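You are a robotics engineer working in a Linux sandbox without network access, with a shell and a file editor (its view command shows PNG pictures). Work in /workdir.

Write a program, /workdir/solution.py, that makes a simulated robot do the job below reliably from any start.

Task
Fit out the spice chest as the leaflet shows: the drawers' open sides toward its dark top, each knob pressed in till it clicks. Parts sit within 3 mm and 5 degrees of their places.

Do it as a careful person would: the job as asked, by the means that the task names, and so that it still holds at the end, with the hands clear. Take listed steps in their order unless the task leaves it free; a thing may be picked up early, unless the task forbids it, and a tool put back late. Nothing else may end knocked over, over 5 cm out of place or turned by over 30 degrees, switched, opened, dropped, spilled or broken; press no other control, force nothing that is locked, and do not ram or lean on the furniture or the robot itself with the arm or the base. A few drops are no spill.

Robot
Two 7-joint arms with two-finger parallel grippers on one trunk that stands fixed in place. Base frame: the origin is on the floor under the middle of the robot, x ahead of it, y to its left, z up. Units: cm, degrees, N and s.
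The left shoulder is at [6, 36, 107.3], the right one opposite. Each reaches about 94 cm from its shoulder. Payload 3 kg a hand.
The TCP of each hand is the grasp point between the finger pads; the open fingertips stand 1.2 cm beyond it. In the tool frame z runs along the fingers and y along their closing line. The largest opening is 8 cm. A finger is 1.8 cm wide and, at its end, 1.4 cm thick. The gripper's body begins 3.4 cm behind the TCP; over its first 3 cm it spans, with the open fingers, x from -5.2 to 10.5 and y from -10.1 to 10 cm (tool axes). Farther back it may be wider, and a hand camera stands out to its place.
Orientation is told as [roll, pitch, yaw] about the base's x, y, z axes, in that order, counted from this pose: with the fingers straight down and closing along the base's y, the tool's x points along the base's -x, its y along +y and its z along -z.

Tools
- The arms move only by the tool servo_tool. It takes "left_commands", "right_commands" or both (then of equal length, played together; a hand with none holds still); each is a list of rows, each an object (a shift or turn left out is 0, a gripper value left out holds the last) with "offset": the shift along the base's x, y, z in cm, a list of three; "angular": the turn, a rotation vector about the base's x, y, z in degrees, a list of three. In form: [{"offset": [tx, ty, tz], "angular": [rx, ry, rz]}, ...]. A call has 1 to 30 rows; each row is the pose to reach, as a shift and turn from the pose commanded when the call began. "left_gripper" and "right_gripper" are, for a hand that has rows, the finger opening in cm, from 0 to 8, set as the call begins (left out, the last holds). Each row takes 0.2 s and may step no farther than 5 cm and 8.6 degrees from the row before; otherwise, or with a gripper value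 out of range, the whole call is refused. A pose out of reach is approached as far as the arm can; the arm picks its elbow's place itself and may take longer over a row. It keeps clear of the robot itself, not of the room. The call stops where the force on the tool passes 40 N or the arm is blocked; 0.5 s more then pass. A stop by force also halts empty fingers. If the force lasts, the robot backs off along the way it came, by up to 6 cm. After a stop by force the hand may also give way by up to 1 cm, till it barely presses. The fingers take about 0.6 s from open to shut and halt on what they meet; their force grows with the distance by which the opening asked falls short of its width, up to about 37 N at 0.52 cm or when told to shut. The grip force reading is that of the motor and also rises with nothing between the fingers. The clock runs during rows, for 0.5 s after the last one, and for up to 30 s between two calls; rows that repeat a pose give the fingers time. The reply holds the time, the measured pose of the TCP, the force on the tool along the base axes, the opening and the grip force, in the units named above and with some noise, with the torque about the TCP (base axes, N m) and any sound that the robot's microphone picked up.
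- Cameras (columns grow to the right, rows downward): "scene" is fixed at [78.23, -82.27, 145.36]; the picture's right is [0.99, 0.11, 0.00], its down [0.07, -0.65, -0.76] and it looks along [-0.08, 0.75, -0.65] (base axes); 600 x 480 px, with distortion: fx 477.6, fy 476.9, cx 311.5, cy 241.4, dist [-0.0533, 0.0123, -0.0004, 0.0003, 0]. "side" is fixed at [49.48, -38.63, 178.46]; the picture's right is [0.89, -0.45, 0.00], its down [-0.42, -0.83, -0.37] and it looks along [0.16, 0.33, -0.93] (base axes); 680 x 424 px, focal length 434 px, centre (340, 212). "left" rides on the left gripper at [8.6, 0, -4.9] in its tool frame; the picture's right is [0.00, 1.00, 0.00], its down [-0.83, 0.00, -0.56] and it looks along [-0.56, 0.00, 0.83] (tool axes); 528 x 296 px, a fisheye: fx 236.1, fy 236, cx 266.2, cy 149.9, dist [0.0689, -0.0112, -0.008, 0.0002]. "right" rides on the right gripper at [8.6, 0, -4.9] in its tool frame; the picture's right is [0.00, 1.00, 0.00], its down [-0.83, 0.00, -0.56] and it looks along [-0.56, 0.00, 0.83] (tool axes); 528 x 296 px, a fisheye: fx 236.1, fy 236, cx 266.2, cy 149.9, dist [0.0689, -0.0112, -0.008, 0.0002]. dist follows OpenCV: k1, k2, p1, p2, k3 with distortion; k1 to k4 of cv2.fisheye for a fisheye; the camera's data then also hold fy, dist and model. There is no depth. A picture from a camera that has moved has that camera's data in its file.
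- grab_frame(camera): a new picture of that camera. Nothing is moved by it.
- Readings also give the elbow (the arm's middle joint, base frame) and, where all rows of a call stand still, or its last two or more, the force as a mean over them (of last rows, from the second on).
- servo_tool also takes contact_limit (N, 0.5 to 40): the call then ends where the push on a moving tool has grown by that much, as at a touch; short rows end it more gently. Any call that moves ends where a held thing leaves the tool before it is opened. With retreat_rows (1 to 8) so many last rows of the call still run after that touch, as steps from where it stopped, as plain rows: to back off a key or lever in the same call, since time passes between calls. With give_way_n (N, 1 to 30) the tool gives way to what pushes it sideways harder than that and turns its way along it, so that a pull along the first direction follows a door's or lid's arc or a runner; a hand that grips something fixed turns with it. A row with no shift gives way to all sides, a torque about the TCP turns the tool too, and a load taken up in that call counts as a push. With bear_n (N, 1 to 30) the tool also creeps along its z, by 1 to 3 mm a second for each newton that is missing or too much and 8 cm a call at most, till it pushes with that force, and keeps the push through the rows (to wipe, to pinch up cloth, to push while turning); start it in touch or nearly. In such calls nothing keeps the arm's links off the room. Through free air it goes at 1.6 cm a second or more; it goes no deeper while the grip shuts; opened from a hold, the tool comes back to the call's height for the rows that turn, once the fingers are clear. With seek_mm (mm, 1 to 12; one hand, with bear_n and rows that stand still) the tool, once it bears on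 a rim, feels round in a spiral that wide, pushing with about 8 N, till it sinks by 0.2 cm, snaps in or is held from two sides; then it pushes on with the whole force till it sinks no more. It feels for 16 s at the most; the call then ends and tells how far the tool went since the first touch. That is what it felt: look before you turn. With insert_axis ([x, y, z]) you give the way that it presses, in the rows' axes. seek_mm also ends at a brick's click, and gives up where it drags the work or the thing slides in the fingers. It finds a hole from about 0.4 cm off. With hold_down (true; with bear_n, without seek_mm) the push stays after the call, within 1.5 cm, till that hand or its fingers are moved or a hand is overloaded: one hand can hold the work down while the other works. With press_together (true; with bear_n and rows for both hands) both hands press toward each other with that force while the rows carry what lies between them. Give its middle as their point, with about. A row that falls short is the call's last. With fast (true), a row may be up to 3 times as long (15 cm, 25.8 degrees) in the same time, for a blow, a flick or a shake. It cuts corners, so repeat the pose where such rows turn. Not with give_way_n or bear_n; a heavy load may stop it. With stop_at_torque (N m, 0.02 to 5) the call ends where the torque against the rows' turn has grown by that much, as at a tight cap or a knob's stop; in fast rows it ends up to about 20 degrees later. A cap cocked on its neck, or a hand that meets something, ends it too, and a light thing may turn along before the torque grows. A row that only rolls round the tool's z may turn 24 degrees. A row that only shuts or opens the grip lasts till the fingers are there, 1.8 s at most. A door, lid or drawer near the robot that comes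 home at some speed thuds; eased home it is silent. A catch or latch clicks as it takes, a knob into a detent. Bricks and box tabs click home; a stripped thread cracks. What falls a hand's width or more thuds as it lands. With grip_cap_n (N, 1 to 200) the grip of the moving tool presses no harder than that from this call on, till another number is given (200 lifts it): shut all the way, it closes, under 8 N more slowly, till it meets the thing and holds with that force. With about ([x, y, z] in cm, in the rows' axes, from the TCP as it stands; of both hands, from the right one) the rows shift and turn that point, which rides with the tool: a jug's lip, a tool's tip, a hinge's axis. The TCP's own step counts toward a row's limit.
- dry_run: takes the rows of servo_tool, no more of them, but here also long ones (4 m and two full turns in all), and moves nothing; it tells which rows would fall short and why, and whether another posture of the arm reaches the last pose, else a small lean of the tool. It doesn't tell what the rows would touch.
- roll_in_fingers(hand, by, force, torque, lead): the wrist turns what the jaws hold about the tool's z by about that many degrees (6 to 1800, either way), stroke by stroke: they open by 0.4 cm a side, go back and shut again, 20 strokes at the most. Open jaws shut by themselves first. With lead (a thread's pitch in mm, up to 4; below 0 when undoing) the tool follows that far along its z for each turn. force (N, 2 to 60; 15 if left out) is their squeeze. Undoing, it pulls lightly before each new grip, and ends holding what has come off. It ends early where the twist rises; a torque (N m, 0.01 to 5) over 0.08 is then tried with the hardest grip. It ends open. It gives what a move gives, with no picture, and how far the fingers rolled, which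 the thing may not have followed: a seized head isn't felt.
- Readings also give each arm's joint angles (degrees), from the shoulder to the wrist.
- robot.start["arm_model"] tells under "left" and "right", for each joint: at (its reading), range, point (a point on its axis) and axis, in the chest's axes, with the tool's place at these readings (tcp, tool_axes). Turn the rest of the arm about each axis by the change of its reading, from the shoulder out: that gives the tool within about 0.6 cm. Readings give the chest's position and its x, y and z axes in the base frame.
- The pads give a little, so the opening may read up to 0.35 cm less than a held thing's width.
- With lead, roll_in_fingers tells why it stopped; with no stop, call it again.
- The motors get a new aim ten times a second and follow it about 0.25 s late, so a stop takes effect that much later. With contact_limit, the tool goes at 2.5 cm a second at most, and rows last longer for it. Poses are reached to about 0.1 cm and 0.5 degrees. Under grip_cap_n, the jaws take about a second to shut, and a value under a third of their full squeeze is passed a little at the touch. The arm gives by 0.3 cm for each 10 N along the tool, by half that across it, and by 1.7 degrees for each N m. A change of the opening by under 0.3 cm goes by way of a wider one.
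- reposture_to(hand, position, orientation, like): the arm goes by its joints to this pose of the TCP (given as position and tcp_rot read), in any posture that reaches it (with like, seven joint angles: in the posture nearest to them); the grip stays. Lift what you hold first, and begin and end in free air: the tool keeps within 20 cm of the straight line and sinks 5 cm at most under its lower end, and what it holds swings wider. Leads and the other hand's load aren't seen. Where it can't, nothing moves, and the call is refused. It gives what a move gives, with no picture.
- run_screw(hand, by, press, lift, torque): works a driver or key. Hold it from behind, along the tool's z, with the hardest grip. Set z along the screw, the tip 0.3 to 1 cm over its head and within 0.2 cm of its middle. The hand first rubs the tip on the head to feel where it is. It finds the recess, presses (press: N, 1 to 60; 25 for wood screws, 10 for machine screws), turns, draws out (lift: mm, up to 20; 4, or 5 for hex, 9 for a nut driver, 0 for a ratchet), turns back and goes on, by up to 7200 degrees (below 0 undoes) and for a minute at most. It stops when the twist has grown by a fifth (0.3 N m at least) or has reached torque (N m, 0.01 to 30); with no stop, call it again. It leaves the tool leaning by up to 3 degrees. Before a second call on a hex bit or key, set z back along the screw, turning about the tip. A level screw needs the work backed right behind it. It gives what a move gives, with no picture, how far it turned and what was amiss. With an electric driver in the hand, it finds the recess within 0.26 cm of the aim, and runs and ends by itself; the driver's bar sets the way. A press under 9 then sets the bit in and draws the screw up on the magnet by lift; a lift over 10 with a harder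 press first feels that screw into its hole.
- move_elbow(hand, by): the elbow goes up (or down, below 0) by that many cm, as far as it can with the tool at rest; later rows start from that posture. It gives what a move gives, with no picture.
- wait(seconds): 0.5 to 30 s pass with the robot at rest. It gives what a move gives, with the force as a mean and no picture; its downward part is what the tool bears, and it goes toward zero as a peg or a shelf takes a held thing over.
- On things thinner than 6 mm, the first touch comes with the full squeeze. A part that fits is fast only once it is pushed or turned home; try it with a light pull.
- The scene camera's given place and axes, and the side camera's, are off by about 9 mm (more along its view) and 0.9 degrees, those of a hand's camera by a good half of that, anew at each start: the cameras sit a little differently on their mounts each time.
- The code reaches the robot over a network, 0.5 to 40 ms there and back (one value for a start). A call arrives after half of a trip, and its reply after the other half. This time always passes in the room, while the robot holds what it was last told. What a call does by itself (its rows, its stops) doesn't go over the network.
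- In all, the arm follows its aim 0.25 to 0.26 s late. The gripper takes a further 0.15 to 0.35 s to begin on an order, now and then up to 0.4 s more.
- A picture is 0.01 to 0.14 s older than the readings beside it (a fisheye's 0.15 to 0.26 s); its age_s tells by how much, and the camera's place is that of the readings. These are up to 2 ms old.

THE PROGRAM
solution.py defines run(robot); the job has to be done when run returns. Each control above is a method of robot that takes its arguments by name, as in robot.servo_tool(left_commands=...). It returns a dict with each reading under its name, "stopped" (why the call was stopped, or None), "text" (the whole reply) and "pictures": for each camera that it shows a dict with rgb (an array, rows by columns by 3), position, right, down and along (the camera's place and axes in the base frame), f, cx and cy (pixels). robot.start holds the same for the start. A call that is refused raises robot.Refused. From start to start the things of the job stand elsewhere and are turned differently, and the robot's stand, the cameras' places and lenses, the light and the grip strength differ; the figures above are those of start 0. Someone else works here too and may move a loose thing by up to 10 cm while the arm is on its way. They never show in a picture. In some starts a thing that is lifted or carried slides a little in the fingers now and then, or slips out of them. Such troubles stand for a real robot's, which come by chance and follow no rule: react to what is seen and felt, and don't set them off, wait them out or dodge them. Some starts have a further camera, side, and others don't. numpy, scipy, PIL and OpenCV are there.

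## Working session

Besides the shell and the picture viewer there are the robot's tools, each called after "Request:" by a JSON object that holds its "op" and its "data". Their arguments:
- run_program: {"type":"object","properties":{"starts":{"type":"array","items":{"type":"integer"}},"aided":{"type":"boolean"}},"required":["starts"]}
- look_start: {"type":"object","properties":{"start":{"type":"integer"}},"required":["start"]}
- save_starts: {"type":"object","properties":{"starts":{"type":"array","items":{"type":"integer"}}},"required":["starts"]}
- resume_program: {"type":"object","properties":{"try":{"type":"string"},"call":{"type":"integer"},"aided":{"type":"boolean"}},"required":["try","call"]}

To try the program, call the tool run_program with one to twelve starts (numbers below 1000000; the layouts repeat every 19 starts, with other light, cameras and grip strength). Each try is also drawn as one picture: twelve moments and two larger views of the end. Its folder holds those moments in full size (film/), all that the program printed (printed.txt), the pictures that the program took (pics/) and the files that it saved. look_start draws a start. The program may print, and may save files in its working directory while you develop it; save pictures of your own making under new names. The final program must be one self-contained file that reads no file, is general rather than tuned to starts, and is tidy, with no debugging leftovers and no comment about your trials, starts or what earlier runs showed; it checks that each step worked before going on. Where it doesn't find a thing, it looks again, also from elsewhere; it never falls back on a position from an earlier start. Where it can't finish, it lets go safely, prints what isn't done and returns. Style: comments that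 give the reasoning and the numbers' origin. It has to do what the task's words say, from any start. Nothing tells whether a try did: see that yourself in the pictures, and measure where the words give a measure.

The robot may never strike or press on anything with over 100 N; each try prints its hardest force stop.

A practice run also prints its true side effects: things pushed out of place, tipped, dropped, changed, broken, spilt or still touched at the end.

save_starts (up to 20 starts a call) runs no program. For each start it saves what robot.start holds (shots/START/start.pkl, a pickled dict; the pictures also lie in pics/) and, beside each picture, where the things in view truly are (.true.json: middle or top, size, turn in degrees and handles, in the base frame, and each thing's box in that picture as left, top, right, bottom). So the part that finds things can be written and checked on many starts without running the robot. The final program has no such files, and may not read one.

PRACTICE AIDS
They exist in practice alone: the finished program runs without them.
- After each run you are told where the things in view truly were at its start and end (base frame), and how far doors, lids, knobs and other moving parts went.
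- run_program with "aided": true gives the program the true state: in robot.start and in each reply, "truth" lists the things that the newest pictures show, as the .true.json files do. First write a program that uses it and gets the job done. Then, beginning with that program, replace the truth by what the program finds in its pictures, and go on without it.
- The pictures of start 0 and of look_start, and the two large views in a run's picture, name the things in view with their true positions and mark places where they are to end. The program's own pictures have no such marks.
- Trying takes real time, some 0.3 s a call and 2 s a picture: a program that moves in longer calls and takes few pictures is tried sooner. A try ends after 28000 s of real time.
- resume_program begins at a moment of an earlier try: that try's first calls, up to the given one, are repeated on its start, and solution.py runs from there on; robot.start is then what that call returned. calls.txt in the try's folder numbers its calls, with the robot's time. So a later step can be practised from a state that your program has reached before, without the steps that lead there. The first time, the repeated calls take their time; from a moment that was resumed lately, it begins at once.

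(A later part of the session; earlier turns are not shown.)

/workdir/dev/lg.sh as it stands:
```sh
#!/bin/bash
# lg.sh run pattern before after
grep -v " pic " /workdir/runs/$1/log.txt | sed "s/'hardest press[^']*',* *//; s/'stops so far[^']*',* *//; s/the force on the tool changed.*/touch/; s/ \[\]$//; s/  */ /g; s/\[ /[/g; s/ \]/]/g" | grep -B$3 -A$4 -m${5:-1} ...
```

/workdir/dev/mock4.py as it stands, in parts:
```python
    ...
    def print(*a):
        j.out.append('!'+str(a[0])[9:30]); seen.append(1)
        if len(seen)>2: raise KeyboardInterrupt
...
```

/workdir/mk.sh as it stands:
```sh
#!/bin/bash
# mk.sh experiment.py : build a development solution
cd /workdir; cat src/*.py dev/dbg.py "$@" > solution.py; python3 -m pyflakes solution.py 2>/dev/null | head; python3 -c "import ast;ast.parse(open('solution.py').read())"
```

Request:
{"op": "run_program", "data": {"starts": [119,120,121,122,124,125,126,127,128,129]}}

```text
start 119: the program ran to its end; ended at 944 s after 634 calls; force stops 0; side effects: none; picture: runs/032_start119/film.png
truly, at the start (base frame, cm): spice chest case middle [75.0, -0.5, 78.1], turned 90.0 degrees; one-groove shelf middle [86.3, 23.6, 78.2], turned -87.0 degrees; two-groove shelf middle [80.4, 23.3, 78.2], turned -87.0 degrees; divider middle [74.2, 26.3, 78.2], turned -87.0 degrees; divider middle [74.5, 19.7, 78.2], turned -87.0 degrees; wide drawer middle [73.1, -38.2, 77.5], turned 118.0 degrees; small drawer middle [64.8, -22.3, 77.5], turned 31.0 degrees; small drawer middle [75.6, -18.0, 77.5], turned 12.0 degrees; small drawer middle [89.0, -24.5, 77.5], turned 102.0 degrees; small drawer middle [85.1, -37.5, 77.5], turned -176.0 degrees; drawer knob middle [81.0, 34.9, 75.5], turned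 -41.0 degrees; drawer knob middle [60.6, 3.0, 75.5], turned -175.0 degrees; drawer knob middle [73.6, 32.9, 75.5], turned 151.0 degrees; drawer knob middle [66.9, 39.8, 75.5], turned 158.0 degrees; drawer knob middle [58.4, 22.3, 75.5], turned -44.0 degrees; knob rack middle [63.0, 25.5, 74.9], turned -90.0 degrees
truly, at the end (base frame, cm): spice chest case middle [72.1, -1.6, 78.1], turned 90.0 degrees; one-groove shelf middle [74.8, -1.5, 78.1], turned 90.0 degrees; two-groove shelf middle [69.4, -1.5, 78.1], turned -90.0 degrees; divider middle [66.7, -1.6, 78.1], turned 0.0 degrees; divider middle [72.1, -1.5, 78.1], turned 0.0 degrees; wide drawer middle [77.5, -1.6, 78.1], turned 90.0 degrees; small drawer middle [72.1, 2.4, 78.1], turned 90.0 degrees; small drawer middle [72.1, -5.4, 78.1], turned 90.0 degrees; small drawer middle [66.7, -5.5, 78.1], turned 90.0 degrees; small drawer middle [66.8, 2.4, 78.1], turned 90.0 degrees; drawer knob middle [66.7, -5.5, 82.2], turned -101.0 degrees; drawer knob middle [72.1, -5.4, 82.2], turned 128.0 degrees; drawer knob middle [72.1, 2.4, 82.2], turned 105.0 degrees; drawer knob middle [66.8, 2.4, 82.2], turned 109.0 degrees; drawer knob middle [77.5, -1.6, 82.2], turned 95.0 degrees; knob rack middle [63.0, 25.5, 74.9], turned -90.0 degrees
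Trouble: the small drawer slipped out of the fingers.
The chest is fitted out.

start 120: the program ran to its end; ended at 956 s after 665 calls; force stops 0; side effects: none; picture: runs/032_start120/film.png
truly, at the start (base frame, cm): spice chest case middle [77.0, 1.9, 78.1], turned 93.0 degrees; one-groove shelf middle [83.4, 28.4, 78.2], turned -91.0 degrees; two-groove shelf middle [77.4, 28.5, 78.2], turned -91.0 degrees; divider middle [71.5, 31.9, 78.2], turned -91.0 degrees; divider middle [71.3, 25.3, 78.2], turned -91.0 degrees; wide drawer middle [62.0, -21.5, 77.5], turned -124.0 degrees; small drawer middle [81.3, -13.3, 77.5], turned -156.0 degrees; small drawer middle [82.1, -43.7, 77.5], turned 143.0 degrees; small drawer middle [75.9, -27.7, 77.5], turned -146.0 degrees; small drawer middle [88.6, -24.7, 77.5], turned -127.0 degrees; drawer knob middle [58.8, 1.8, 75.5], turned -118.0 degrees; drawer knob middle [60.1, 9.0, 75.5], turned -133.0 degrees; drawer knob middle [57.8, 23.2, 75.5], turned -29.0 degrees; drawer knob middle [60.5, 43.9, 75.5], turned 121.0 degrees; drawer knob middle [55.1, 11.9, 75.5], turned -24.0 degrees; knob rack middle [63.0, 25.5, 74.9], turned -90.0 degrees
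truly, at the end (base frame, cm): spice chest case middle [69.8, 2.3, 78.1], turned 92.0 degrees; one-groove shelf middle [72.5, 2.4, 78.1], turned 92.0 degrees; two-groove shelf middle [67.1, 2.1, 78.1], turned -88.0 degrees; divider middle [64.4, 2.0, 78.1], turned -178.0 degrees; divider middle [69.8, 2.2, 78.1], turned -177.0 degrees; wide drawer middle [75.2, 2.6, 78.1], turned 93.0 degrees; small drawer middle [69.6, 6.3, 78.1], turned 92.0 degrees; small drawer middle [70.0, -1.7, 78.1], turned 92.0 degrees; small drawer middle [64.3, 6.1, 78.1], turned 92.0 degrees; small drawer middle [64.6, -2.0, 78.1], turned 92.0 degrees; drawer knob middle [69.6, 6.3, 82.2], turned -152.0 degrees; drawer knob middle [75.2, 2.6, 82.2], turned 154.0 degrees; drawer knob middle [70.0, -1.7, 82.2], turned -72.0 degrees; drawer knob middle [64.3, 6.1, 82.2], turned 64.0 degrees; drawer knob middle [64.6, -2.0, 82.2], turned -6.0 degrees; knob rack middle [63.0, 25.5, 74.9], turned -90.0 degrees
The chest is fitted out.

start 121: the program ran to its end; ended at 947 s after 642 calls; force stops 0; side effects: none; picture: runs/032_start121/film.png
truly, at the start (base frame, cm): spice chest case middle [73.4, 2.0, 78.1], turned -9.0 degrees; one-groove shelf middle [88.2, 32.1, 78.2], turned -67.0 degrees; two-groove shelf middle [82.7, 29.7, 78.2], turned -67.0 degrees; divider middle [75.9, 30.3, 78.2], turned -67.0 degrees; divider middle [78.5, 24.3, 78.2], turned -67.0 degrees; wide drawer middle [62.8, -36.2, 77.5], turned -143.0 degrees; small drawer middle [66.6, -16.5, 77.5], turned -79.0 degrees; small drawer middle [57.8, -18.8, 77.5], turned -108.0 degrees; small drawer middle [81.4, -27.6, 77.5], turned 88.0 degrees; small drawer middle [92.0, -40.0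, 77.5], turned -83.0 degrees; drawer knob middle [69.5, 38.9, 75.5], turned -120.0 degrees; drawer knob middle [63.4, 45.6, 75.5], turned 68.0 degrees; drawer knob middle [67.4, 33.3, 75.5], turned -77.0 degrees; drawer knob middle [91.9, 17.7, 75.5], turned -16.0 degrees; drawer knob middle [54.8, 17.7, 75.5], turned -111.0 degrees; knob rack middle [63.0, 25.5, 74.9], turned -90.0 degrees
truly, at the end (base frame, cm): spice chest case middle [69.9, -0.1, 78.1], turned -9.0 degrees; one-groove shelf middle [69.4, -2.8, 78.1], turned -9.0 degrees; two-groove shelf middle [70.3, 2.6, 78.1], turned -9.0 degrees; divider middle [70.8, 5.2, 78.1], turned -99.0 degrees; divider middle [69.9, -0.1, 78.1], turned -99.0 degrees; wide drawer middle [69.0, -5.4, 78.1], turned -9.0 degrees; small drawer middle [66.9, 5.9, 78.1], turned -9.0 degrees; small drawer middle [73.9, -0.8, 78.1], turned -9.0 degrees; small drawer middle [66.0, 0.5, 78.1], turned -9.0 degrees; small drawer middle [74.7, 4.6, 78.1], turned -10.0 degrees; drawer knob middle [74.7, 4.6, 82.2], turned 85.0 degrees; drawer knob middle [66.9, 5.9, 82.2], turned -119.0 degrees; drawer knob middle [69.0, -5.4, 82.2], turned 122.0 degrees; drawer knob middle [73.9, -0.8, 82.2], turned 29.0 degrees; drawer knob middle [66.0, 0.5, 82.2], turned -57.0 degrees; knob rack middle [63.0, 25.5, 74.9], turned -90.0 degrees
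The chest is fitted out.

start 122: the program ran to its end; ended at 1035 s after 722 calls; force stops 0; side effects: none; picture: runs/032_start122/film.png
truly, at the start (base frame, cm): spice chest case middle [72.0, -3.6, 78.1], turned 108.0 degrees; one-groove shelf middle [86.6, 20.9, 78.2], turned -94.0 degrees; two-groove shelf middle [80.7, 21.3, 78.2], turned -94.0 degrees; divider middle [74.9, 25.0, 78.2], turned -94.0 degrees; divider middle [74.4, 18.4, 78.2], turned -94.0 degrees; wide drawer middle [62.2, -33.4, 77.5], turned -114.0 degrees; small drawer middle [83.3, -23.7, 77.5], turned -93.0 degrees; small drawer middle [73.9, -43.7, 77.5], turned -136.0 degrees; small drawer middle [90.1, -29.2, 77.5], turned -93.0 degrees; small drawer middle [76.8, -33.6, 77.5], turned -149.0 degrees; drawer knob middle [57.0, 35.9, 75.5], turned -129.0 degrees; drawer knob middle [70.3, 33.5, 75.5], turned -69.0 degrees; drawer knob middle [54.7, 8.2, 75.5], turned -63.0 degrees; drawer knob middle [89.6, 6.2, 75.5], turned 88.0 degrees; drawer knob middle [65.7, 23.8, 74.8], turned 83.0 degrees; knob rack middle [60.6, 21.9, 74.9], turned -95.0 degrees
truly, at the end (base frame, cm): spice chest case middle [71.6, -12.0, 78.1], turned 107.0 degrees; one-groove shelf middle [74.2, -11.2, 78.1], turned 107.0 degrees; two-groove shelf middle [69.0, -12.8, 78.1], turned -73.0 degrees; divider middle [71.6, -12.0, 78.1], turned 17.0 degrees; divider middle [66.4, -13.6, 78.1], turned 17.0 degrees; wide drawer middle [76.8, -10.5, 78.1], turned 107.0 degrees; small drawer middle [67.6, -17.3, 78.1], turned 107.0 degrees; small drawer middle [72.8, -15.7, 78.1], turned 107.0 degrees; small drawer middle [65.3, -9.8, 78.1], turned 107.0 degrees; small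 drawer middle [70.5, -8.2, 78.1], turned 107.0 degrees; drawer knob middle [65.3, -9.8, 82.2], turned -165.0 degrees; drawer knob middle [70.5, -8.2, 82.2], turned -99.0 degrees; drawer knob middle [72.8, -15.7, 82.2], turned -39.0 degrees; drawer knob middle [76.8, -10.5, 82.2], turned 136.0 degrees; drawer knob middle [67.6, -17.3, 82.2], turned 96.0 degrees; knob rack middle [60.6, 21.9, 74.9], turned -95.0 degrees
Trouble: the left arm has touched something.
The chest is fitted out.

start 124: the program ran to its end; ended at 931 s after 638 calls; force stops 0; side effects: none; picture: runs/032_start124/film.png
truly, at the start (base frame, cm): spice chest case middle [73.6, 2.3, 78.1], turned 7.0 degrees; one-groove shelf middle [86.1, 36.5, 78.2], turned -80.0 degrees; two-groove shelf middle [80.2, 35.5, 78.2], turned -80.0 degrees; divider middle [73.7, 37.7, 78.2], turned -80.0 degrees; divider middle [74.8, 31.2, 78.2], turned -80.0 degrees; wide drawer middle [57.6, -14.7, 77.5], turned -90.0 degrees; small drawer middle [79.9, -30.0, 77.5], turned -154.0 degrees; small drawer middle [68.7, -16.2, 77.5], turned 107.0 degrees; small drawer middle [66.4, -31.2, 77.5], turned 144.0 degrees; small drawer middle [93.5, -21.1, 77.5], turned 136.0 degrees; drawer knob middle [57.6, 40.7, 75.5], turned -111.0 degrees; drawer knob middle [90.2, 16.3, 75.5], turned 0.0 degrees; drawer knob middle [67.9, 20.2, 75.5], turned 151.0 degrees; drawer knob middle [78.5, 48.5, 75.5], turned 128.0 degrees; drawer knob middle [72.9, 47.6, 75.5], turned 12.0 degrees; knob rack middle [63.0, 35.5, 74.9], turned -90.0 degrees
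truly, at the end (base frame, cm): spice chest case middle [68.6, 2.3, 78.1], turned 6.0 degrees; one-groove shelf middle [68.9, -0.4, 78.1], turned 6.0 degrees; two-groove shelf middle [68.3, 5.0, 78.1], turned -174.0 degrees; divider middle [68.6, 2.3, 78.1], turned -83.0 degrees; divider middle [67.9, 7.7, 78.1], turned -84.0 degrees; wide drawer middle [69.2, -3.0, 78.1], turned 6.0 degrees; small drawer middle [72.5, 2.7, 78.1], turned 6.0 degrees; small drawer middle [64.7, 1.9, 78.1], turned 6.0 degrees; small drawer middle [64.0, 7.3, 78.1], turned 6.0 degrees; small drawer middle [71.9, 8.1, 78.1], turned 6.0 degrees; drawer knob middle [72.5, 2.7, 82.2], turned 167.0 degrees; drawer knob middle [64.7, 1.9, 82.2], turned -69.0 degrees; drawer knob middle [64.0, 7.3, 82.2], turned 173.0 degrees; drawer knob middle [71.9, 8.1, 82.2], turned 19.0 degrees; drawer knob middle [69.2, -3.0, 82.2], turned -118.0 degrees; knob rack middle [63.0, 35.5, 74.9], turned -90.0 degrees
The chest is fitted out.

start 125: the program ran to its end; ended at 936 s after 639 calls; force stops 0; side effects: none; picture: runs/032_start125/film.png
truly, at the start (base frame, cm): spice chest case middle [64.9, 1.3, 78.1], turned 77.0 degrees; one-groove shelf middle [89.5, 25.6, 78.2], turned -100.0 degrees; two-groove shelf middle [83.6, 26.7, 78.2], turned -100.0 degrees; divider middle [78.2, 31.0, 78.2], turned -100.0 degrees; divider middle [77.1, 24.5, 78.2], turned -100.0 degrees; wide drawer middle [71.0, -28.7, 77.5], turned 6.0 degrees; small drawer middle [83.0, -43.8, 77.5], turned 144.0 degrees; small drawer middle [67.6, -39.8, 77.5], turned 41.0 degrees; small drawer middle [71.4, -18.5, 77.5], turned -102.0 degrees; small drawer middle [86.6, -30.5, 77.5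], turned -36.0 degrees; drawer knob middle [75.2, 40.8, 75.5], turned -133.0 degrees; drawer knob middle [56.8, 18.6, 75.5], turned -86.0 degrees; drawer knob middle [66.4, 40.8, 75.5], turned 18.0 degrees; drawer knob middle [71.2, 28.9, 75.5], turned 171.0 degrees; drawer knob middle [67.4, 17.4, 75.5], turned 166.0 degrees; knob rack middle [63.0, 25.5, 74.9], turned -90.0 degrees
truly, at the end (base frame, cm): spice chest case middle [65.2, -5.2, 78.1], turned 73.0 degrees; one-groove shelf middle [67.8, -6.0, 78.1], turned 73.0 degrees; two-groove shelf middle [62.6, -4.4, 78.1], turned -107.0 degrees; divider middle [60.1, -3.7, 78.1], turned -17.0 degrees; divider middle [65.2, -5.3, 78.1], turned -17.0 degrees; wide drawer middle [70.4, -6.8, 78.1], turned 73.0 degrees; small drawer middle [64.1, -9.0, 78.1], turned 73.0 degrees; small drawer middle [66.4, -1.5, 78.1], turned 73.0 degrees; small drawer middle [59.0, -7.4, 78.1], turned 73.0 degrees; small drawer middle [61.2, 0.2, 78.1], turned 73.0 degrees; drawer knob middle [59.0, -7.4, 82.2], turned 140.0 degrees; drawer knob middle [61.2, 0.2, 82.2], turned -26.0 degrees; drawer knob middle [70.4, -6.8, 82.2], turned -66.0 degrees; drawer knob middle [66.4, -1.5, 82.2], turned 109.0 degrees; drawer knob middle [64.1, -9.0, 82.2], turned 15.0 degrees; knob rack middle [63.0, 25.5, 74.9], turned -90.0 degrees
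The chest is fitted out.

start 126: the program ran to its end; ended at 985 s after 668 calls; force stops 0; side effects: none; picture: runs/032_start126/film.png
truly, at the start (base frame, cm): spice chest case middle [74.5, 4.5, 78.1], turned 80.0 degrees; one-groove shelf middle [86.2, 29.7, 78.2], turned -121.0 degrees; two-groove shelf middle [81.1, 32.8, 78.2], turned -121.0 degrees; divider middle [77.7, 38.7, 78.2], turned -121.0 degrees; divider middle [74.3, 33.1, 78.2], turned -121.0 degrees; wide drawer middle [70.4, -36.8, 77.5], turned -90.0 degrees; small drawer middle [77.3, -18.8, 77.5], turned 85.0 degrees; small drawer middle [62.5, -14.5, 77.5], turned 37.0 degrees; small drawer middle [86.6, -12.9, 77.5], turned -112.0 degrees; small drawer middle [94.1, -29.6, 77.5], turned 168.0 degrees; drawer knob middle [88.9, 12.9, 75.5], turned 145.0 degrees; drawer knob middle [59.8, 0.6, 75.5], turned -44.0 degrees; drawer knob middle [70.2, 49.3, 75.5], turned 63.0 degrees; drawer knob middle [55.2, 29.9, 75.5], turned 81.0 degrees; drawer knob middle [78.5, 19.2, 75.5], turned 44.0 degrees; knob rack middle [63.0, 30.5, 74.9], turned -90.0 degrees
truly, at the end (base frame, cm): spice chest case middle [70.8, 2.8, 78.1], turned 80.0 degrees; one-groove shelf middle [73.4, 2.3, 78.1], turned 80.0 degrees; two-groove shelf middle [68.1, 3.2, 78.1], turned 80.0 degrees; divider middle [65.5, 3.7, 78.1], turned -9.0 degrees; divider middle [70.8, 2.8, 78.1], turned 170.0 degrees; wide drawer middle [76.1, 2.0, 78.1], turned 80.0 degrees; small drawer middle [71.4, 6.7, 78.1], turned 80.0 degrees; small drawer middle [70.1, -1.1, 78.1], turned 80.0 degrees; small drawer middle [64.8, -0.1, 78.1], turned 81.0 degrees; small drawer middle [66.1, 7.6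, 78.1], turned 80.0 degrees; drawer knob middle [70.1, -1.1, 82.2], turned 140.0 degrees; drawer knob middle [64.8, -0.1, 82.2], turned -113.0 degrees; drawer knob middle [71.4, 6.7, 82.2], turned 19.0 degrees; drawer knob middle [76.1, 2.0, 82.2], turned 9.0 degrees; drawer knob middle [66.1, 7.6, 82.2], turned 148.0 degrees; knob rack middle [63.0, 30.5, 74.9], turned -90.0 degrees
The chest is fitted out.

start 127: the program ran to its end; ended at 930 s after 634 calls; force stops 0; side effects: none; picture: runs/032_start127/film.png
truly, at the start (base frame, cm): spice chest case middle [76.3, -5.8, 78.1], turned 90.0 degrees; one-groove shelf middle [84.3, 24.9, 78.2], turned -87.0 degrees; two-groove shelf middle [78.4, 24.6, 78.2], turned -87.0 degrees; divider middle [72.2, 27.5, 78.2], turned -87.0 degrees; divider middle [72.6, 20.9, 78.2], turned -87.0 degrees; wide drawer middle [62.3, -20.8, 77.5], turned -90.0 degrees; small drawer middle [69.5, 9.2, 77.5], turned 171.0 degrees; small drawer middle [79.2, -41.5, 77.5], turned -91.0 degrees; small drawer middle [76.9, -23.0, 77.5], turned 176.0 degrees; small drawer middle [92.2, -34.4, 77.5], turned -160.0 degrees; drawer knob middle [56.6, 28.5, 75.5], turned -17.0 degrees; drawer knob middle [56.6, 2.2, 75.5], turned 76.0 degrees; drawer knob middle [84.3, 37.1, 75.5], turned -171.0 degrees; drawer knob middle [76.8, 8.8, 75.5], turned -78.0 degrees; drawer knob middle [60.4, 12.1, 75.5], turned 73.0 degrees; knob rack middle [63.0, 25.5, 74.9], turned -90.0 degrees
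truly, at the end (base frame, cm): spice chest case middle [70.3, -5.7, 78.1], turned 89.0 degrees; one-groove shelf middle [73.1, -5.8, 78.1], turned 89.0 degrees; two-groove shelf middle [67.7, -5.7, 78.1], turned -91.0 degrees; divider middle [70.4, -5.8, 78.1], turned 179.0 degrees; divider middle [65.0, -5.7, 78.1], turned 0.0 degrees; wide drawer middle [75.7, -5.8, 78.1], turned 89.0 degrees; small drawer middle [70.4, -1.7, 78.1], turned 89.0 degrees; small drawer middle [65.0, -1.8, 78.1], turned 89.0 degrees; small drawer middle [70.3, -9.7, 78.1], turned 89.0 degrees; small drawer middle [64.9, -9.5, 78.1], turned 90.0 degrees; drawer knob middle [65.0, -1.8, 82.2], turned 18.0 degrees; drawer knob middle [70.4, -1.7, 82.2], turned 103.0 degrees; drawer knob middle [64.9, -9.5, 82.2], turned 88.0 degrees; drawer knob middle [70.3, -9.7, 82.2], turned 25.0 degrees; drawer knob middle [75.7, -5.8, 82.2], turned -11.0 degrees; knob rack middle [63.0, 25.5, 74.9], turned -90.0 degrees
Trouble: the small drawer is not where it was.
The chest is fitted out.

start 128: the program ran to its end; ended at 816 s after 561 calls; force stops 0; side effects: none; picture: runs/032_start128/film.png
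truly, at the start (base frame, cm): spice chest case middle [69.3, -3.1, 78.1], turned 88.0 degrees; one-groove shelf middle [87.4, 25.7, 78.2], turned -86.0 degrees; two-groove shelf middle [81.5, 25.3, 78.2], turned -86.0 degrees; divider middle [75.3, 28.2, 78.2], turned -86.0 degrees; divider middle [75.7, 21.6, 78.2], turned -86.0 degrees; wide drawer middle [70.7, -20.4, 77.5], turned 164.0 degrees; small drawer middle [67.4, -30.5, 77.5], turned 73.0 degrees; small drawer middle [86.1, -7.7, 77.5], turned -21.0 degrees; small drawer middle [77.2, -41.5, 77.5], turned 66.0 degrees; small drawer middle [95.8, -29.6, 77.5], turned 115.0 degrees; drawer knob middle [76.4, 43.4, 75.5], turned -154.0 degrees; drawer knob middle [61.1, 9.9, 75.5], turned -80.0 degrees; drawer knob middle [56.1, 17.2, 75.5], turned 102.0 degrees; drawer knob middle [74.0, 15.2, 75.5], turned 32.0 degrees; drawer knob middle [83.3, 38.9, 75.5], turned 22.0 degrees; knob rack middle [63.0, 25.5, 74.9], turned -90.0 degrees
truly, at the end (base frame, cm): spice chest case middle [69.3, -3.0, 78.1], turned 88.0 degrees; one-groove shelf middle [72.0, -3.2, 78.1], turned 88.0 degrees; two-groove shelf middle [66.6, -2.9, 78.1], turned -92.0 degrees; divider middle [69.3, -3.0, 78.1], turned 178.0 degrees; divider middle [63.9, -2.9, 78.1], turned 178.0 degrees; wide drawer middle [74.7, -3.2, 78.1], turned 88.0 degrees; small drawer middle [69.1, -7.0, 78.1], turned 88.0 degrees; small drawer middle [64.0, 1.0, 78.1], turned 88.0 degrees; small drawer middle [69.5, 0.8, 78.1], turned 88.0 degrees; small drawer middle [63.7, -6.8, 78.1], turned 88.0 degrees; drawer knob middle [69.5, 0.8, 82.2], turned 132.0 degrees; drawer knob middle [63.7, -6.8, 82.2], turned -62.0 degrees; drawer knob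 middle [74.7, -3.2, 82.2], turned 173.0 degrees; drawer knob middle [69.1, -7.0, 82.2], turned -23.0 degrees; drawer knob middle [64.0, 1.0, 82.2], turned -58.0 degrees; knob rack middle [63.0, 25.5, 74.9], turned -90.0 degrees
The chest is fitted out.

start 129: the program ran to its end; ended at 1124 s after 772 calls; force stops 0; side effects: none; picture: runs/032_start129/film.png
truly, at the start (base frame, cm): spice chest case middle [78.8, 2.9, 78.1], turned 178.0 degrees; one-groove shelf middle [87.0, 26.9, 78.2], turned -105.0 degrees; two-groove shelf middle [81.2, 28.5, 78.2], turned -105.0 degrees; divider middle [76.3, 33.3, 78.2], turned -105.0 degrees; divider middle [74.5, 26.9, 78.2], turned -105.0 degrees; wide drawer middle [61.3, -30.9, 77.5], turned -73.0 degrees; small drawer middle [74.7, -25.7, 77.5], turned 99.0 degrees; small drawer middle [65.6, -14.1, 77.5], turned 78.0 degrees; small drawer middle [83.9, -18.8, 77.5], turned 70.0 degrees; small drawer middle [74.6, -46.9, 77.5], turned -6.0 degrees; drawer knob middle [60.8, 11.8, 75.5], turned -107.0 degrees; drawer knob middle [57.3, -8.6, 75.5], turned -29.0 degrees; drawer knob middle [89.2, 16.0, 75.5], turned 96.0 degrees; drawer knob middle [65.1, -5.4, 75.5], turned 105.0 degrees; drawer knob middle [63.6, 0.8, 75.5], turned -173.0 degrees; knob rack middle [63.0, 25.5, 74.9], turned -90.0 degrees
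truly, at the end (base frame, cm): spice chest case middle [71.3, 2.4, 78.1], turned 179.0 degrees; one-groove shelf middle [71.3, 5.1, 78.1], turned 179.0 degrees; two-groove shelf middle [71.2, -0.3, 78.1], turned -1.0 degrees; divider middle [71.2, -3.0, 78.1], turned -91.0 degrees; divider middle [71.3, 2.4, 78.1], turned -91.0 degrees; wide drawer middle [71.4, 7.8, 78.1], turned 179.0 degrees; small drawer middle [75.2, -3.1, 78.1], turned 179.0 degrees; small drawer middle [75.1, 2.3, 78.1], turned 179.0 degrees; small drawer middle [67.3, -2.9, 78.1], turned 179.0 degrees; small drawer middle [67.4, 2.4, 78.1], turned 179.0 degrees; drawer knob middle [67.3, -2.9, 82.2], turned -105.0 degrees; drawer knob middle [75.1, 2.3, 82.2], turned -131.0 degrees; drawer knob middle [71.4, 7.8, 82.2], turned 1.0 degrees; drawer knob middle [75.2, -3.1, 82.2], turned 153.0 degrees; drawer knob middle [67.4, 2.4, 82.2], turned 168.0 degrees; knob rack middle [63.0, 25.5, 74.9], turned -90.0 degrees
Trouble: the fingers did not get the knob.
The chest is fitted out.
```

```bash
cd /workdir; ls runs/032_start122 runs/032_start122/film; ls runs/032_start122/pics | wc -l; cat runs/032_start122/printed.txt; cat dev/raw.py; cat dev/rawcrop.py; head -5 runs/032_start122/calls.txt; ls runs/032_start122/pics | head -5; cat runs/032_start122/pics/$(ls runs/032_start122/pics | grep json | sed -n 30p)
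```

```text
runs/032_start122:
calls.txt
film
film.png
pics
printed.txt
solution.py

runs/032_start122/film:
00_0s.png
01_38s.png
02_73s.png
03_127s.png
04_181s.png
05_257s.png
06_354s.png
07_488s.png
08_676s.png
09_791s.png
10_924s.png
11_1035s.png
232
Trouble: the left arm has touched something.
The chest is fitted out.
# raw.py run fromcall tocall [step]: camera places of a run without logs
import sys,glob,json,os,numpy as np
r=sys.argv[1]; T={}
for l in open(f'/workdir/runs/{r}/calls.txt'):
    a=l.split(); T[int(a[0])]=(float(a[1]),a[3])
for f in sorted(glob.glob(f'/workdir/runs/{r}/pics/*.json'),key=lambda f:int(os.path.basename(f).split('_')[0])):
    n=int(os.path.basename(f).split('_')[0])
    if 'true' in f or not int(sys.argv[2])<=n<=int(sys.argv[3]): continue
    j=json.load(open(f)); R=np.array([j['right'],j['down'],j['along']]).T
    M=np.array([[0,1,0],[-.83,0,-.56],[-.56,0,.83]]).T; Rt=R@np.linalg.inv(M); p=np.array(j['position'])-Rt@[8.6,0,-4.9]
    print(n,T.get(n,(0,))[0],os.path.basename(f).split('_')[1][0],p.round(1),'z',Rt[:,2].round(2))
# rawcrop.py run call,call x y z half
exec(open('/workdir/dev/lib.py').read())
import json
r=sys.argv[1]; c=np.array(sys.argv[3:6],float); half=float(sys.argv[6]); ims=[]
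for n in sys.argv[2].split(','):
    f=glob.glob(f'/workdir/runs/{r}/pics/{int(n):03d}_*.png')[0]; j=json.load(open(f[:-3]+'json')); j['rgb']=cv2.imread(f)
    v=View(j,Camera(),(np.eye(4),8),(np.eye(4),8))
    z=unit(c-v.eye); x=unit(np.cross(z,UP+[1e-3,0,0])); y=np.cross(z,x); g=np.linspace(-half,half,300)
    im=v.colours(v.pixels(c+g[None,:,None]*x+g[:,None,None]*y)).astype(np.uint8).copy()
    cv2.putText(im,n,(4,16),0,0.6,(0,255,255),2); ims.append(im)
sheet(ims,'a.png',4)
1 1.8 s servo_tool
2 3.3 s servo_tool
3 4.3 s wait
4 4.3 s grab_frame
5 5.7 s servo_tool
000_left.json
000_left.png
000_right.json
000_right.png
000_scene.json
{"position": [72.05, 5.39, 92.05], "right": [0.953, 0.3027, -0.0063], "down": [0.2538, -0.7872, 0.562], "along": [0.1652, -0.5372, -0.8271], "f": 236.1, "cx": 266.2, "cy": 149.9, "fy": 236.0, "dist": [0.0689, -0.0112, -0.008, 0.0002], "model": "fisheye", "age_s": 0.156}
```

View /workdir/runs/032_start122/film.png

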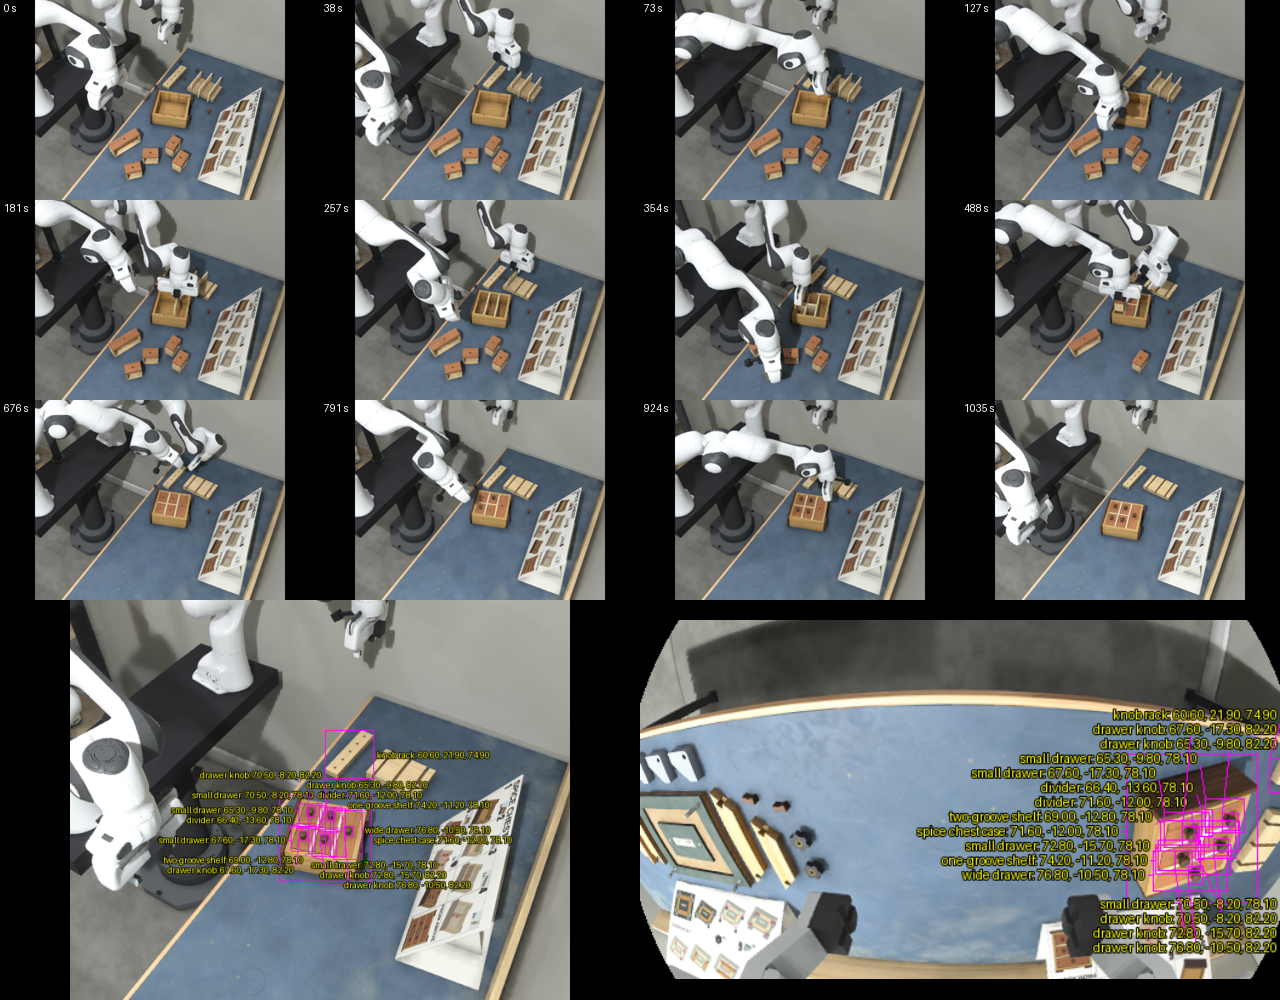

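```bash
cd /workdir && python3 dev/raw.py 032_start122 400 722 | cut -c1-90; sed -n 425,520p runs/032_start122/calls.txt | awk '{printf "%s:%s:%s  ",$1,$2,substr($4,1,2)}'
```

```text
400 580.2 r [ 88.7 -29.1  87.4] z [ 0.26 -0.01 -0.96]
405 584.3 r [ 88.8 -29.1  80.3] z [ 0.26 -0.02 -0.96]
421 606.6 r [67.1 -1.3 90. ] z [-0.25 -0.08 -0.96]
423 608.4 l [62.7 16.  97.4] z [ 0.09 -0.49 -0.87]
428 614.0 r [66.9 -1.1 87. ] z [-0.23 -0.07 -0.97]
430 617.7 l [62.7 16.  97.4] z [ 0.09 -0.49 -0.87]
444 638.8 r [ 62.3 -33.2  87.4] z [-0.    0.01 -1.  ]
451 647.4 r [ 62.2 -33.4  80.3] z [-0.    0.01 -1.  ]
460 658.8 r [77.3 -2.2 90. ] z [-0. -0. -1.]
462 660.5 l [84.7 14.7 96.9] z [-0.03 -0.6  -0.8 ]
471 669.7 r [77.1 -2.  87. ] z [ 0.   -0.01 -1.  ]
473 672.1 l [84.7 14.7 97. ] z [-0.03 -0.6  -0.8 ]
486 691.0 l [66.7 23.6 82.5] z [-0.01  0.   -1.  ]
492 700.1 l [66.7 23.7 75.5] z [-0.02  0.   -1.  ]
501 713.4 l [65.  38.2 77.4] z [-0.01 -0.   -1.  ]
503 716.8 r [60.1 15.2 91.6] z [ 0.09  0.49 -0.86]
512 732.1 l [64.9 37.9 82.5] z [-0.02 -0.   -1.  ]
516 737.6 l [65.3 37.8 82.6] z [-0.51  0.02 -0.86]
524 747.3 l [65.2 37.8 75.8] z [-0.51  0.02 -0.86]
536 760.7 l [67.3 -9.2 86.6] z [ 0.68  0.21 -0.7 ]
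538 765.5 r [ 77.  -19.5  94.5] z [-0.23  0.56 -0.8 ]
559 794.6 l [64.1 29.7 99.6] z [-0.04  0.06 -1.  ]
565 801.0 l [64.  17.2 99.4] z [-0.04 -0.06 -1.  ]
568 803.7 l [70.1 33.3 83.7] z [-0.  0. -1.]
577 816.5 l [70.4 33.6 76.9] z [ 0.    0.01 -1.  ]
588 830.3 l [70.9  0.4 86.8] z [ 0.  0. -1.]
590 832.9 r [ 61.7 -15.1  97.4] z [ 0.25  0.44 -0.86]
610 864.9 r [54.6  8.1 83.8] z [ 0.01  0.   -1.  ]
615 868.7 r [54.8  8.2 76.7] z [ 0.01  0.   -1.  ]
625 885.5 r [73.2 -7.3 86.3] z [-0.  0. -1.]
627 891.1 l [75.9  8.5 99.6] z [-0.07 -0.37 -0.92]
646 917.7 l [57.2 35.9 83.8] z [-0.01 -0.01 -1.  ]
651 925.8 l [56.9 35.7 76.8] z [-0. -0. -1.]
662 938.8 l [65.6 -1.4 86.4] z [-0.01  0.   -1.  ]
664 941.0 r [ 68.8 -19.1  97.2] z [-0.09  0.5  -0.86]
682 973.2 l [63.  -6.6 90. ] z [ 0.  0. -1.]
687 978.4 l [63.1 -6.6 82.9] z [ 0.  0. -1.]
694 993.3 l [66.  -1.1 99.5] z [-0.05  0.04 -1.  ]
698 995.4 r [ 70.2 -13.1  99.3] z [-0.01 -0.07 -1.  ]
704 1004.9 r [79.1  3.7 87.7] z [ 0.24  0.08 -0.97]
712 1021.5 r [79.1  3.7 80.9] z [ 0.25  0.08 -0.97]
722 1034.5 l [68.1 -5.8 99.5] z [-0.03  0.06 -1.  ]
425:612.0:se  426:613.0:wa  427:613.0:gr  428:614.0:wa  429:614.0:gr  430:617.7:se  431:618.8:se  432:620.1:se  433:621.2:se  434:622.0:se  435:624.2:se  436:626.7:se  437:627.4:se  438:631.3:se  439:634.5:se  440:635.4:mo  441:636.4:wa  442:636.4:gr  443:637.8:se  444:638.8:wa  445:640.7:se  446:641.7:wa  447:641.7:gr  448:642.9:se  449:644.4:se  450:646.4:se  451:647.4:mo  452:651.1:se  453:653.4:se  454:654.9:mo  455:655.9:wa  456:655.9:gr  457:656.9:wa  458:656.9:gr  459:657.8:se  460:658.8:wa  461:659.5:se  462:660.5:wa  463:662.4:se  464:663.2:se  465:665.1:se  466:666.2:wa  467:666.2:gr  468:667.8:se  469:668.7:se  470:669.7:wa  471:669.7:gr  472:671.1:se  473:672.1:wa  474:672.8:se  475:673.8:wa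  476:675.7:se  477:676.7:wa  478:676.7:gr  479:677.7:se  480:679.2:se  481:683.5:se  482:684.4:se  483:685.7:se  484:687.0:se  485:689.5:se  486:691.0:mo  487:695.4:se  488:698.1:se  489:699.1:wa  490:699.1:gr  491:700.1:wa  492:700.1:gr  493:701.9:se  494:702.9:wa  495:705.6:se  496:707.5:se  497:708.6:se  498:709.9:se  499:710.8:se  500:711.5:se  501:713.4:se  502:716.0:se  503:716.8:se  504:721.4:se  505:722.2:mo  506:725.6:se  507:727.3:se  508:728.8:se  509:729.6:mo  510:731.1:se  511:732.1:wa  512:732.1:gr  513:733.5:se  514:734.8:se  515:736.5:se  516:737.6:se  517:738.6:wa  518:738.6:gr  519:743.2:se  520:744.2:wa  
```

```bash
cd /workdir && sed -n 520,590p runs/032_start122/calls.txt | awk '{printf "%s:%s:%s  ",$1,$2,substr($4,1,2)}'; echo; grep -n grab runs/032_start122/calls.txt | awk '{print $1}' | cut -d: -f1 | tail -36 | tr '\n' ' '; echo; ls runs/032_start122/pics | grep png | tail -36 | tr '\n' ' '
```

```text
520:744.2:wa  521:744.2:gr  522:745.6:se  523:746.6:wa  524:747.3:se  525:748.3:wa  526:749.0:se  527:750.9:se  528:751.9:wa  529:752.0:gr  530:753.2:se  531:754.7:se  532:756.0:se  533:757.3:se  534:758.1:mo  535:759.6:se  536:760.7:mo  537:764.4:se  538:765.5:se  539:766.5:wa  540:766.5:gr  541:767.5:wa  542:767.5:gr  543:769.8:se  544:770.8:wa  545:771.5:se  546:772.5:wa  547:773.2:se  548:776.2:se  549:778.1:se  550:779.2:se  551:780.6:se  552:781.7:se  553:782.4:se  554:784.3:se  555:786.4:se  556:787.1:se  557:790.5:se  558:793.8:se  559:794.6:mo  560:795.6:wa  561:795.6:gr  562:797.0:se  563:798.0:wa  564:800.0:se  565:801.0:wa  566:801.0:gr  567:802.2:se  568:803.7:se  569:806.8:se  570:807.6:mo  571:809.1:se  572:811.6:se  573:813.6:se  574:814.5:mo  575:815.5:wa  576:815.5:gr  577:816.5:wa  578:816.5:gr  579:818.4:se  580:819.4:wa  581:820.1:se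  582:821.1:wa  583:823.0:se  584:825.1:se  585:826.8:se  586:827.9:se  587:829.2:se  588:830.3:se  589:831.0:se  590:832.9:se  
447 456 458 467 471 478 490 492 512 518 521 529 540 542 561 566 576 578 596 601 612 614 631 636 643 647 652 660 670 674 681 686 696 698 717 721 
492_left.png 501_left.png 503_right.png 512_left.png 516_left.png 524_left.png 536_left.png 538_right.png 559_left.png 565_left.png 568_left.png 577_left.png 588_left.png 590_right.png 610_right.png 615_right.png 625_right.png 627_left.png 646_left.png 651_left.png 662_left.png 664_right.png 682_left.png 687_left.png 694_left.png 698_right.png 704_right.png 712_right.png 722_left.png 726_right.png 733_left.png 739_left.png 749_left.png 751_right.png 771_left.png 775_left.png 
```

```bash
cd /workdir && cat > solution.py <<'EOF'
def run(robot):
    print(robot.start['text'][:2500])
    print(robot.start.get('stopped'))
    for c in ('scene','side','left','right'):
        try: robot.grab_frame(camera=c)
        except Exception as e: print(c,e)
EOF
```

```text
(no output)
```

Request:
{"op": "resume_program", "data": {"try": "032_start122", "call": 506}}

```text
start 122: the program ran to its end; ended at 719 s after 4 calls; force stops 0; side effects: none; picture: runs/033_start122/film.png
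truly, at the start (base frame, cm): spice chest case middle [72.0, -3.6, 78.1], turned 108.0 degrees; one-groove shelf middle [86.6, 20.9, 78.2], turned -94.0 degrees; two-groove shelf middle [80.7, 21.3, 78.2], turned -94.0 degrees; divider middle [74.9, 25.0, 78.2], turned -94.0 degrees; divider middle [74.4, 18.4, 78.2], turned -94.0 degrees; wide drawer middle [62.2, -33.4, 77.5], turned -114.0 degrees; small drawer middle [83.3, -23.7, 77.5], turned -93.0 degrees; small drawer middle [73.9, -43.7, 77.5], turned -136.0 degrees; small drawer middle [90.1, -29.2, 77.5], turned -93.0 degrees; small drawer middle [76.8, -33.6, 77.5], turned -149.0 degrees; drawer knob middle [57.0, 35.9, 75.5], turned -129.0 degrees; drawer knob middle [70.3, 33.5, 75.5], turned -69.0 degrees; drawer knob middle [54.7, 8.2, 75.5], turned -63.0 degrees; drawer knob middle [89.6, 6.2, 75.5], turned 88.0 degrees; drawer knob middle [65.7, 23.8, 74.8], turned 83.0 degrees; knob rack middle [60.6, 21.9, 74.9], turned -95.0 degrees
truly, at the end (base frame, cm): spice chest case middle [71.9, -3.7, 78.1], turned 107.0 degrees; one-groove shelf middle [74.5, -2.8, 78.1], turned 107.0 degrees; two-groove shelf middle [69.3, -4.4, 78.1], turned -73.0 degrees; divider middle [71.9, -3.6, 78.1], turned 17.0 degrees; divider middle [66.7, -5.3, 78.1], turned 18.0 degrees; wide drawer middle [77.0, -2.0, 78.1], turned 108.0 degrees; small drawer middle [83.3, -23.7, 77.5], turned -93.0 degrees; small drawer middle [73.1, -7.4, 78.1], turned 108.0 degrees; small drawer middle [90.1, -29.2, 77.5], turned -93.0 degrees; small drawer middle [76.8, -33.6, 77.5], turned -149.0 degrees; drawer knob middle [57.0, 35.9, 75.5], turned -129.0 degrees; drawer knob middle [70.3, 33.5, 75.5], turned -69.0 degrees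; drawer knob middle [54.7, 8.2, 75.5], turned -63.0 degrees; drawer knob middle [89.6, 6.2, 75.5], turned 88.0 degrees; drawer knob middle [68.2, -9.0, 76.1], turned 97.0 degrees; shelf rest middle [77.9, 21.3, 75.2], turned -94.0 degrees
time: 719.3
left_position: [70.25, 32.66, 83.06]
left_tcp_rot: [0.4, 1.1, -130.0]
left_force: [0.6, 1.0, 0.0]
left_torque: [0.01, 0.02, 0.05]
left_opening: 3.31
left_gripper_force: 0.1
left_joint angles: [-24.4, 39.5, 29.4, 105.3, -29.0, 41.7, -108.7]
left_elbow: [31.16, 42.8, 127.49]
right_position: [77.07, -19.36, 100.08]
right_tcp_rot: [-28.8, -23.2, 166.7]
right_force: [-1.2, -0.2, -0.3]
right_torque: [0.0, -0.01, -0.03]
right_opening: 7.98
right_gripper_force: 0.0
right_joint angles: [-8.5, 47.3, 21.3, 63.8, 19.7, 81.4, -157.8]
right_elbow: [34.46, -37.07, 123.1]
left joints allow a turn about the tool's z of: [110.0, -280.0]
chest position: [-0.01, -0.04, 107.29]
chest axes: [[1.0, 0.0, 0.0001], [0.0, 1.0, 0.0001], [-0.0001, -0.0001, 1.0]]
None
```

```bash
cd /workdir && cp old/solution_final_032.py solution.py && md5sum solution.py; ls runs | tail -2; ls runs/033_start122/pics | tail -12
```

```text
5e2a471cdcac6b879e053db8304fbdef  solution.py
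032_start129
033_start122
554_scene.json
554_scene.png
555_side.json
555_side.png
556_left.json
556_left.png
557_right.json
557_right.png
```

```bash
cd /workdir && ./mk.sh && tail -3 solution.py | cut -c1-100
```

```text
        t.pose,t.lost,t.signs,t.place=T,lost,signs,place; t.host=j.case if place is not None else No
    for h in j.hands:
        d=st['hands'][h.side]; h.camera.mount[:]=d['mount']; h.camera.bench=d['bench']; h.hold,h.wid
```

Request:
{"op": "run_program", "data": {"starts": [122]}}

```text
start 122: the program ran to its end; ended at 1062 s after 725 calls; force stops 0; side effects: none; picture: runs/034_start122/film.png
truly, at the start (base frame, cm): spice chest case middle [72.0, -3.6, 78.1], turned 108.0 degrees; one-groove shelf middle [86.6, 20.9, 78.2], turned -94.0 degrees; two-groove shelf middle [80.7, 21.3, 78.2], turned -94.0 degrees; divider middle [74.9, 25.0, 78.2], turned -94.0 degrees; divider middle [74.4, 18.4, 78.2], turned -94.0 degrees; wide drawer middle [62.2, -33.4, 77.5], turned -114.0 degrees; small drawer middle [83.3, -23.7, 77.5], turned -93.0 degrees; small drawer middle [73.9, -43.7, 77.5], turned -136.0 degrees; small drawer middle [90.1, -29.2, 77.5], turned -93.0 degrees; small drawer middle [76.8, -33.6, 77.5], turned -149.0 degrees; drawer knob middle [57.0, 35.9, 75.5], turned -129.0 degrees; drawer knob middle [70.3, 33.5, 75.5], turned -69.0 degrees; drawer knob middle [54.7, 8.2, 75.5], turned -63.0 degrees; drawer knob middle [89.6, 6.2, 75.5], turned 88.0 degrees; drawer knob middle [65.7, 23.8, 74.8], turned 83.0 degrees; knob rack middle [60.6, 21.9, 74.9], turned -95.0 degrees
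truly, at the end (base frame, cm): spice chest case middle [70.3, -15.6, 78.1], turned 106.0 degrees; one-groove shelf middle [72.9, -14.8, 78.1], turned 106.0 degrees; two-groove shelf middle [67.7, -16.3, 78.1], turned -74.0 degrees; divider middle [70.3, -15.6, 78.1], turned -164.0 degrees; divider middle [65.2, -17.1, 78.1], turned -164.0 degrees; wide drawer middle [75.5, -14.1, 78.1], turned 106.0 degrees; small drawer middle [66.2, -20.9, 78.1], turned 106.0 degrees; small drawer middle [71.4, -19.4, 78.1], turned 106.0 degrees; small drawer middle [64.0, -13.3, 78.1], turned 106.0 degrees; small drawer middle [69.3, -11.9, 78.1], turned 106.0 degrees; drawer knob middle [64.0, -13.3, 82.2], turned -168.0 degrees; drawer knob middle [69.3, -11.9, 82.2], turned -116.0 degrees; drawer knob middle [71.4, -19.4, 82.2], turned -126.0 degrees; drawer knob middle [75.5, -14.1, 82.2], turned 135.0 degrees; drawer knob middle [66.2, -20.9, 82.2], turned 93.0 degrees; knob rack middle [60.6, 21.9, 74.9], turned -95.0 degrees
Trouble: the fingers did not get the case.
The chest is fitted out.
```

```bash
cd /workdir && cp old/solution_final_032.py solution.py; W=260 dev/lg.sh 034_start122 "MISHAP" 30 8 2
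```

```text
<< confirm case@[71.8 -3.7 78.1] = 0.86 moved [0.01 0.] 0.1
#617 890.0 l n1 {'gripper': 0.0} [62.84 -6.44 82.93] [0. -0.1 -73.1] F [0.2 0.1 0.7] o 0.97 
#618 892.1 l n28 {'t_limit': 15} [62.61 -8.59 82.97] [0. 0. -72.8] F [-1. -1.2 -0.4] o 0.97 ["stopped in row 8 (left hand): touch
#619 893.2 l n1 {'gripper': 2.5} [62.69 -8.45 82.84] [0. 0. -73.3] F [0. 0.5 -0.2] o 2.46 
#620 894.5 l n4 [62.61 -8.52 85.94] [0. 0. -73.3] F [-0.3 0.1 -0.4] o 2.46 
>> review [71.54 -5.8 78.08]
#621 896.1 l n5 {'gripper': 8.0} [67.92 0.52 99.22] [-0.2 4. -60.1] F [0.3 -0.6 0.3] o 7.95 
#624 900.7 l n15 {'gripper': 8.0} [65.93 -10.33 99.4] [-0.1 4. 40.] F [0. -0.6 0.6] o 7.95 
#625 901.5 l n0 {'by': 20} [65.91 -10.34 99.39] [-0.1 4. 40.] F [-0.4 0.6 0.7] o 7.95 ['left hand out of reach, approached as far as the arm can: row 1']
<< confirm case@[71.5 -5.7 78.1] = 0.92 moved [0. 0.15] 0.3
<< confirm knob@[89.7 6.2 75.5] = 0.78 moved [0.04 0.06] -0.1
STOCK c(71.5,-5.7,107) r(60.6,21.9,85) r(77.8,21.3,86) k(89.7,6.2,0)
<< slide = True moved [-0.3 -1.96] 0.5
<< uncover = True moved [0.04 0.06] -0.1
>> advance knob
>> hand_over knob@[89.7 6.2 75.5]
<< hand_over = False moved [0. 0.] 0.0
>> uncover knob@[89.7 6.2 75.5]
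>> slide case@[71.5 -5.7 78.1] [-1. -10. 0.]
#628 906.3 l n12 [56.04 38.18 103.11] [-0.2 0. -0.3] F [0.8 -1.3 0.7] o 7.95 
>> grasp right case@[71.5 -5.7 78.1] cost 4.6 w 3.6 at [79. 3.99 80.78] [4. -14. 197.]
#629 909.9 r n15 {'gripper': 5.1} [67.47 -21.04 94.8] [-7.6 0.1 105.9] F [0.3 0.7 -0.5] o 5.05 
#630 913.0 r n13 [79.03 3.92 87.81] [0.4 14.8 -162.7] F [0.1 0.8 0.8] o 5.05 
#631 913.8 r n0 {'by': 20} [79.03 3.91 87.81] [0.3 14.9 -162.9] F [-0.2 -0.8 -0.5] o 5.05 ['right hand out of reach, approached as far as the arm can: row 1']
<< confirm case@[71.6 -5.7 78.1] = 0.87 moved [0.03 -0.06] 0.1
#634 916.3 r n4 [79.15 3.85 83.37] [0.3 14.9 -162.9] F [0.5 0.5 0.2] o 5.05 
#636 918.0 r n1 [79.1 3.93 83.37] [0.3 14.9 -162.9] F [-0.1 0.2 -0.5] o 5.05 
#638 921.0 r n7 {'t_limit': 5} [79.01 3.91 81.23] [0.4 14.9 -162.8] F [0.5 0.3 1.2] o 5.05 ["stopped in row 7 (right hand): touch
<< confirm case@[71.5 -5.8 78.1] = 0.78 moved [-0.03 -0.04] -0.2
#641 923.3 r n3 [79.08 3.88 86.21] [0.3 14.9 -162.9] F [0.6 -0.1 0.7] o 5.05 
!! MISHAP grasp the fingers did not get the case [71.54 -5.75 78.08]
>> review [71.54 -5.75 78.08]
#642 927.0 r n15 [65.59 -24.96 95.17] [-6.6 -1.9 91.4] F [-0.3 -0.2 -0.5] o 5.05 
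#643 930.1 r n13 [54.03 -50.06 103.] [-0.1 0.2 -0.1] F [0.4 0.5 -0.1] o 5.05 
#644 932.2 l n4 {'gripper': 8.0} [59.8 22.98 101.68] [0.3 1.4 -15.6] F [0.5 -0.5 -0.1] o 7.95 
#645 934.6 l n6 [66.05 -0.86 99.34] [0. 4.2 -40.1] F [-0.1 0.3 0.] o 7.95 
#648 938.3 l n10 [56.06 38.32 103.22] [-0.1 -0.1 -0.2] F [0.1 -0.4 -1.2] o 7.95 
#649 941.2 r n12 {'gripper': 8.0} [70.29 -12.96 99.47] [0.1 4.4 80.3] F [0.3 -0.3 0.2] o 7.94 
<< confirm case@[71.5 -5.6 78.1] = 0.94 moved [-0. 0.1] 0.2
```

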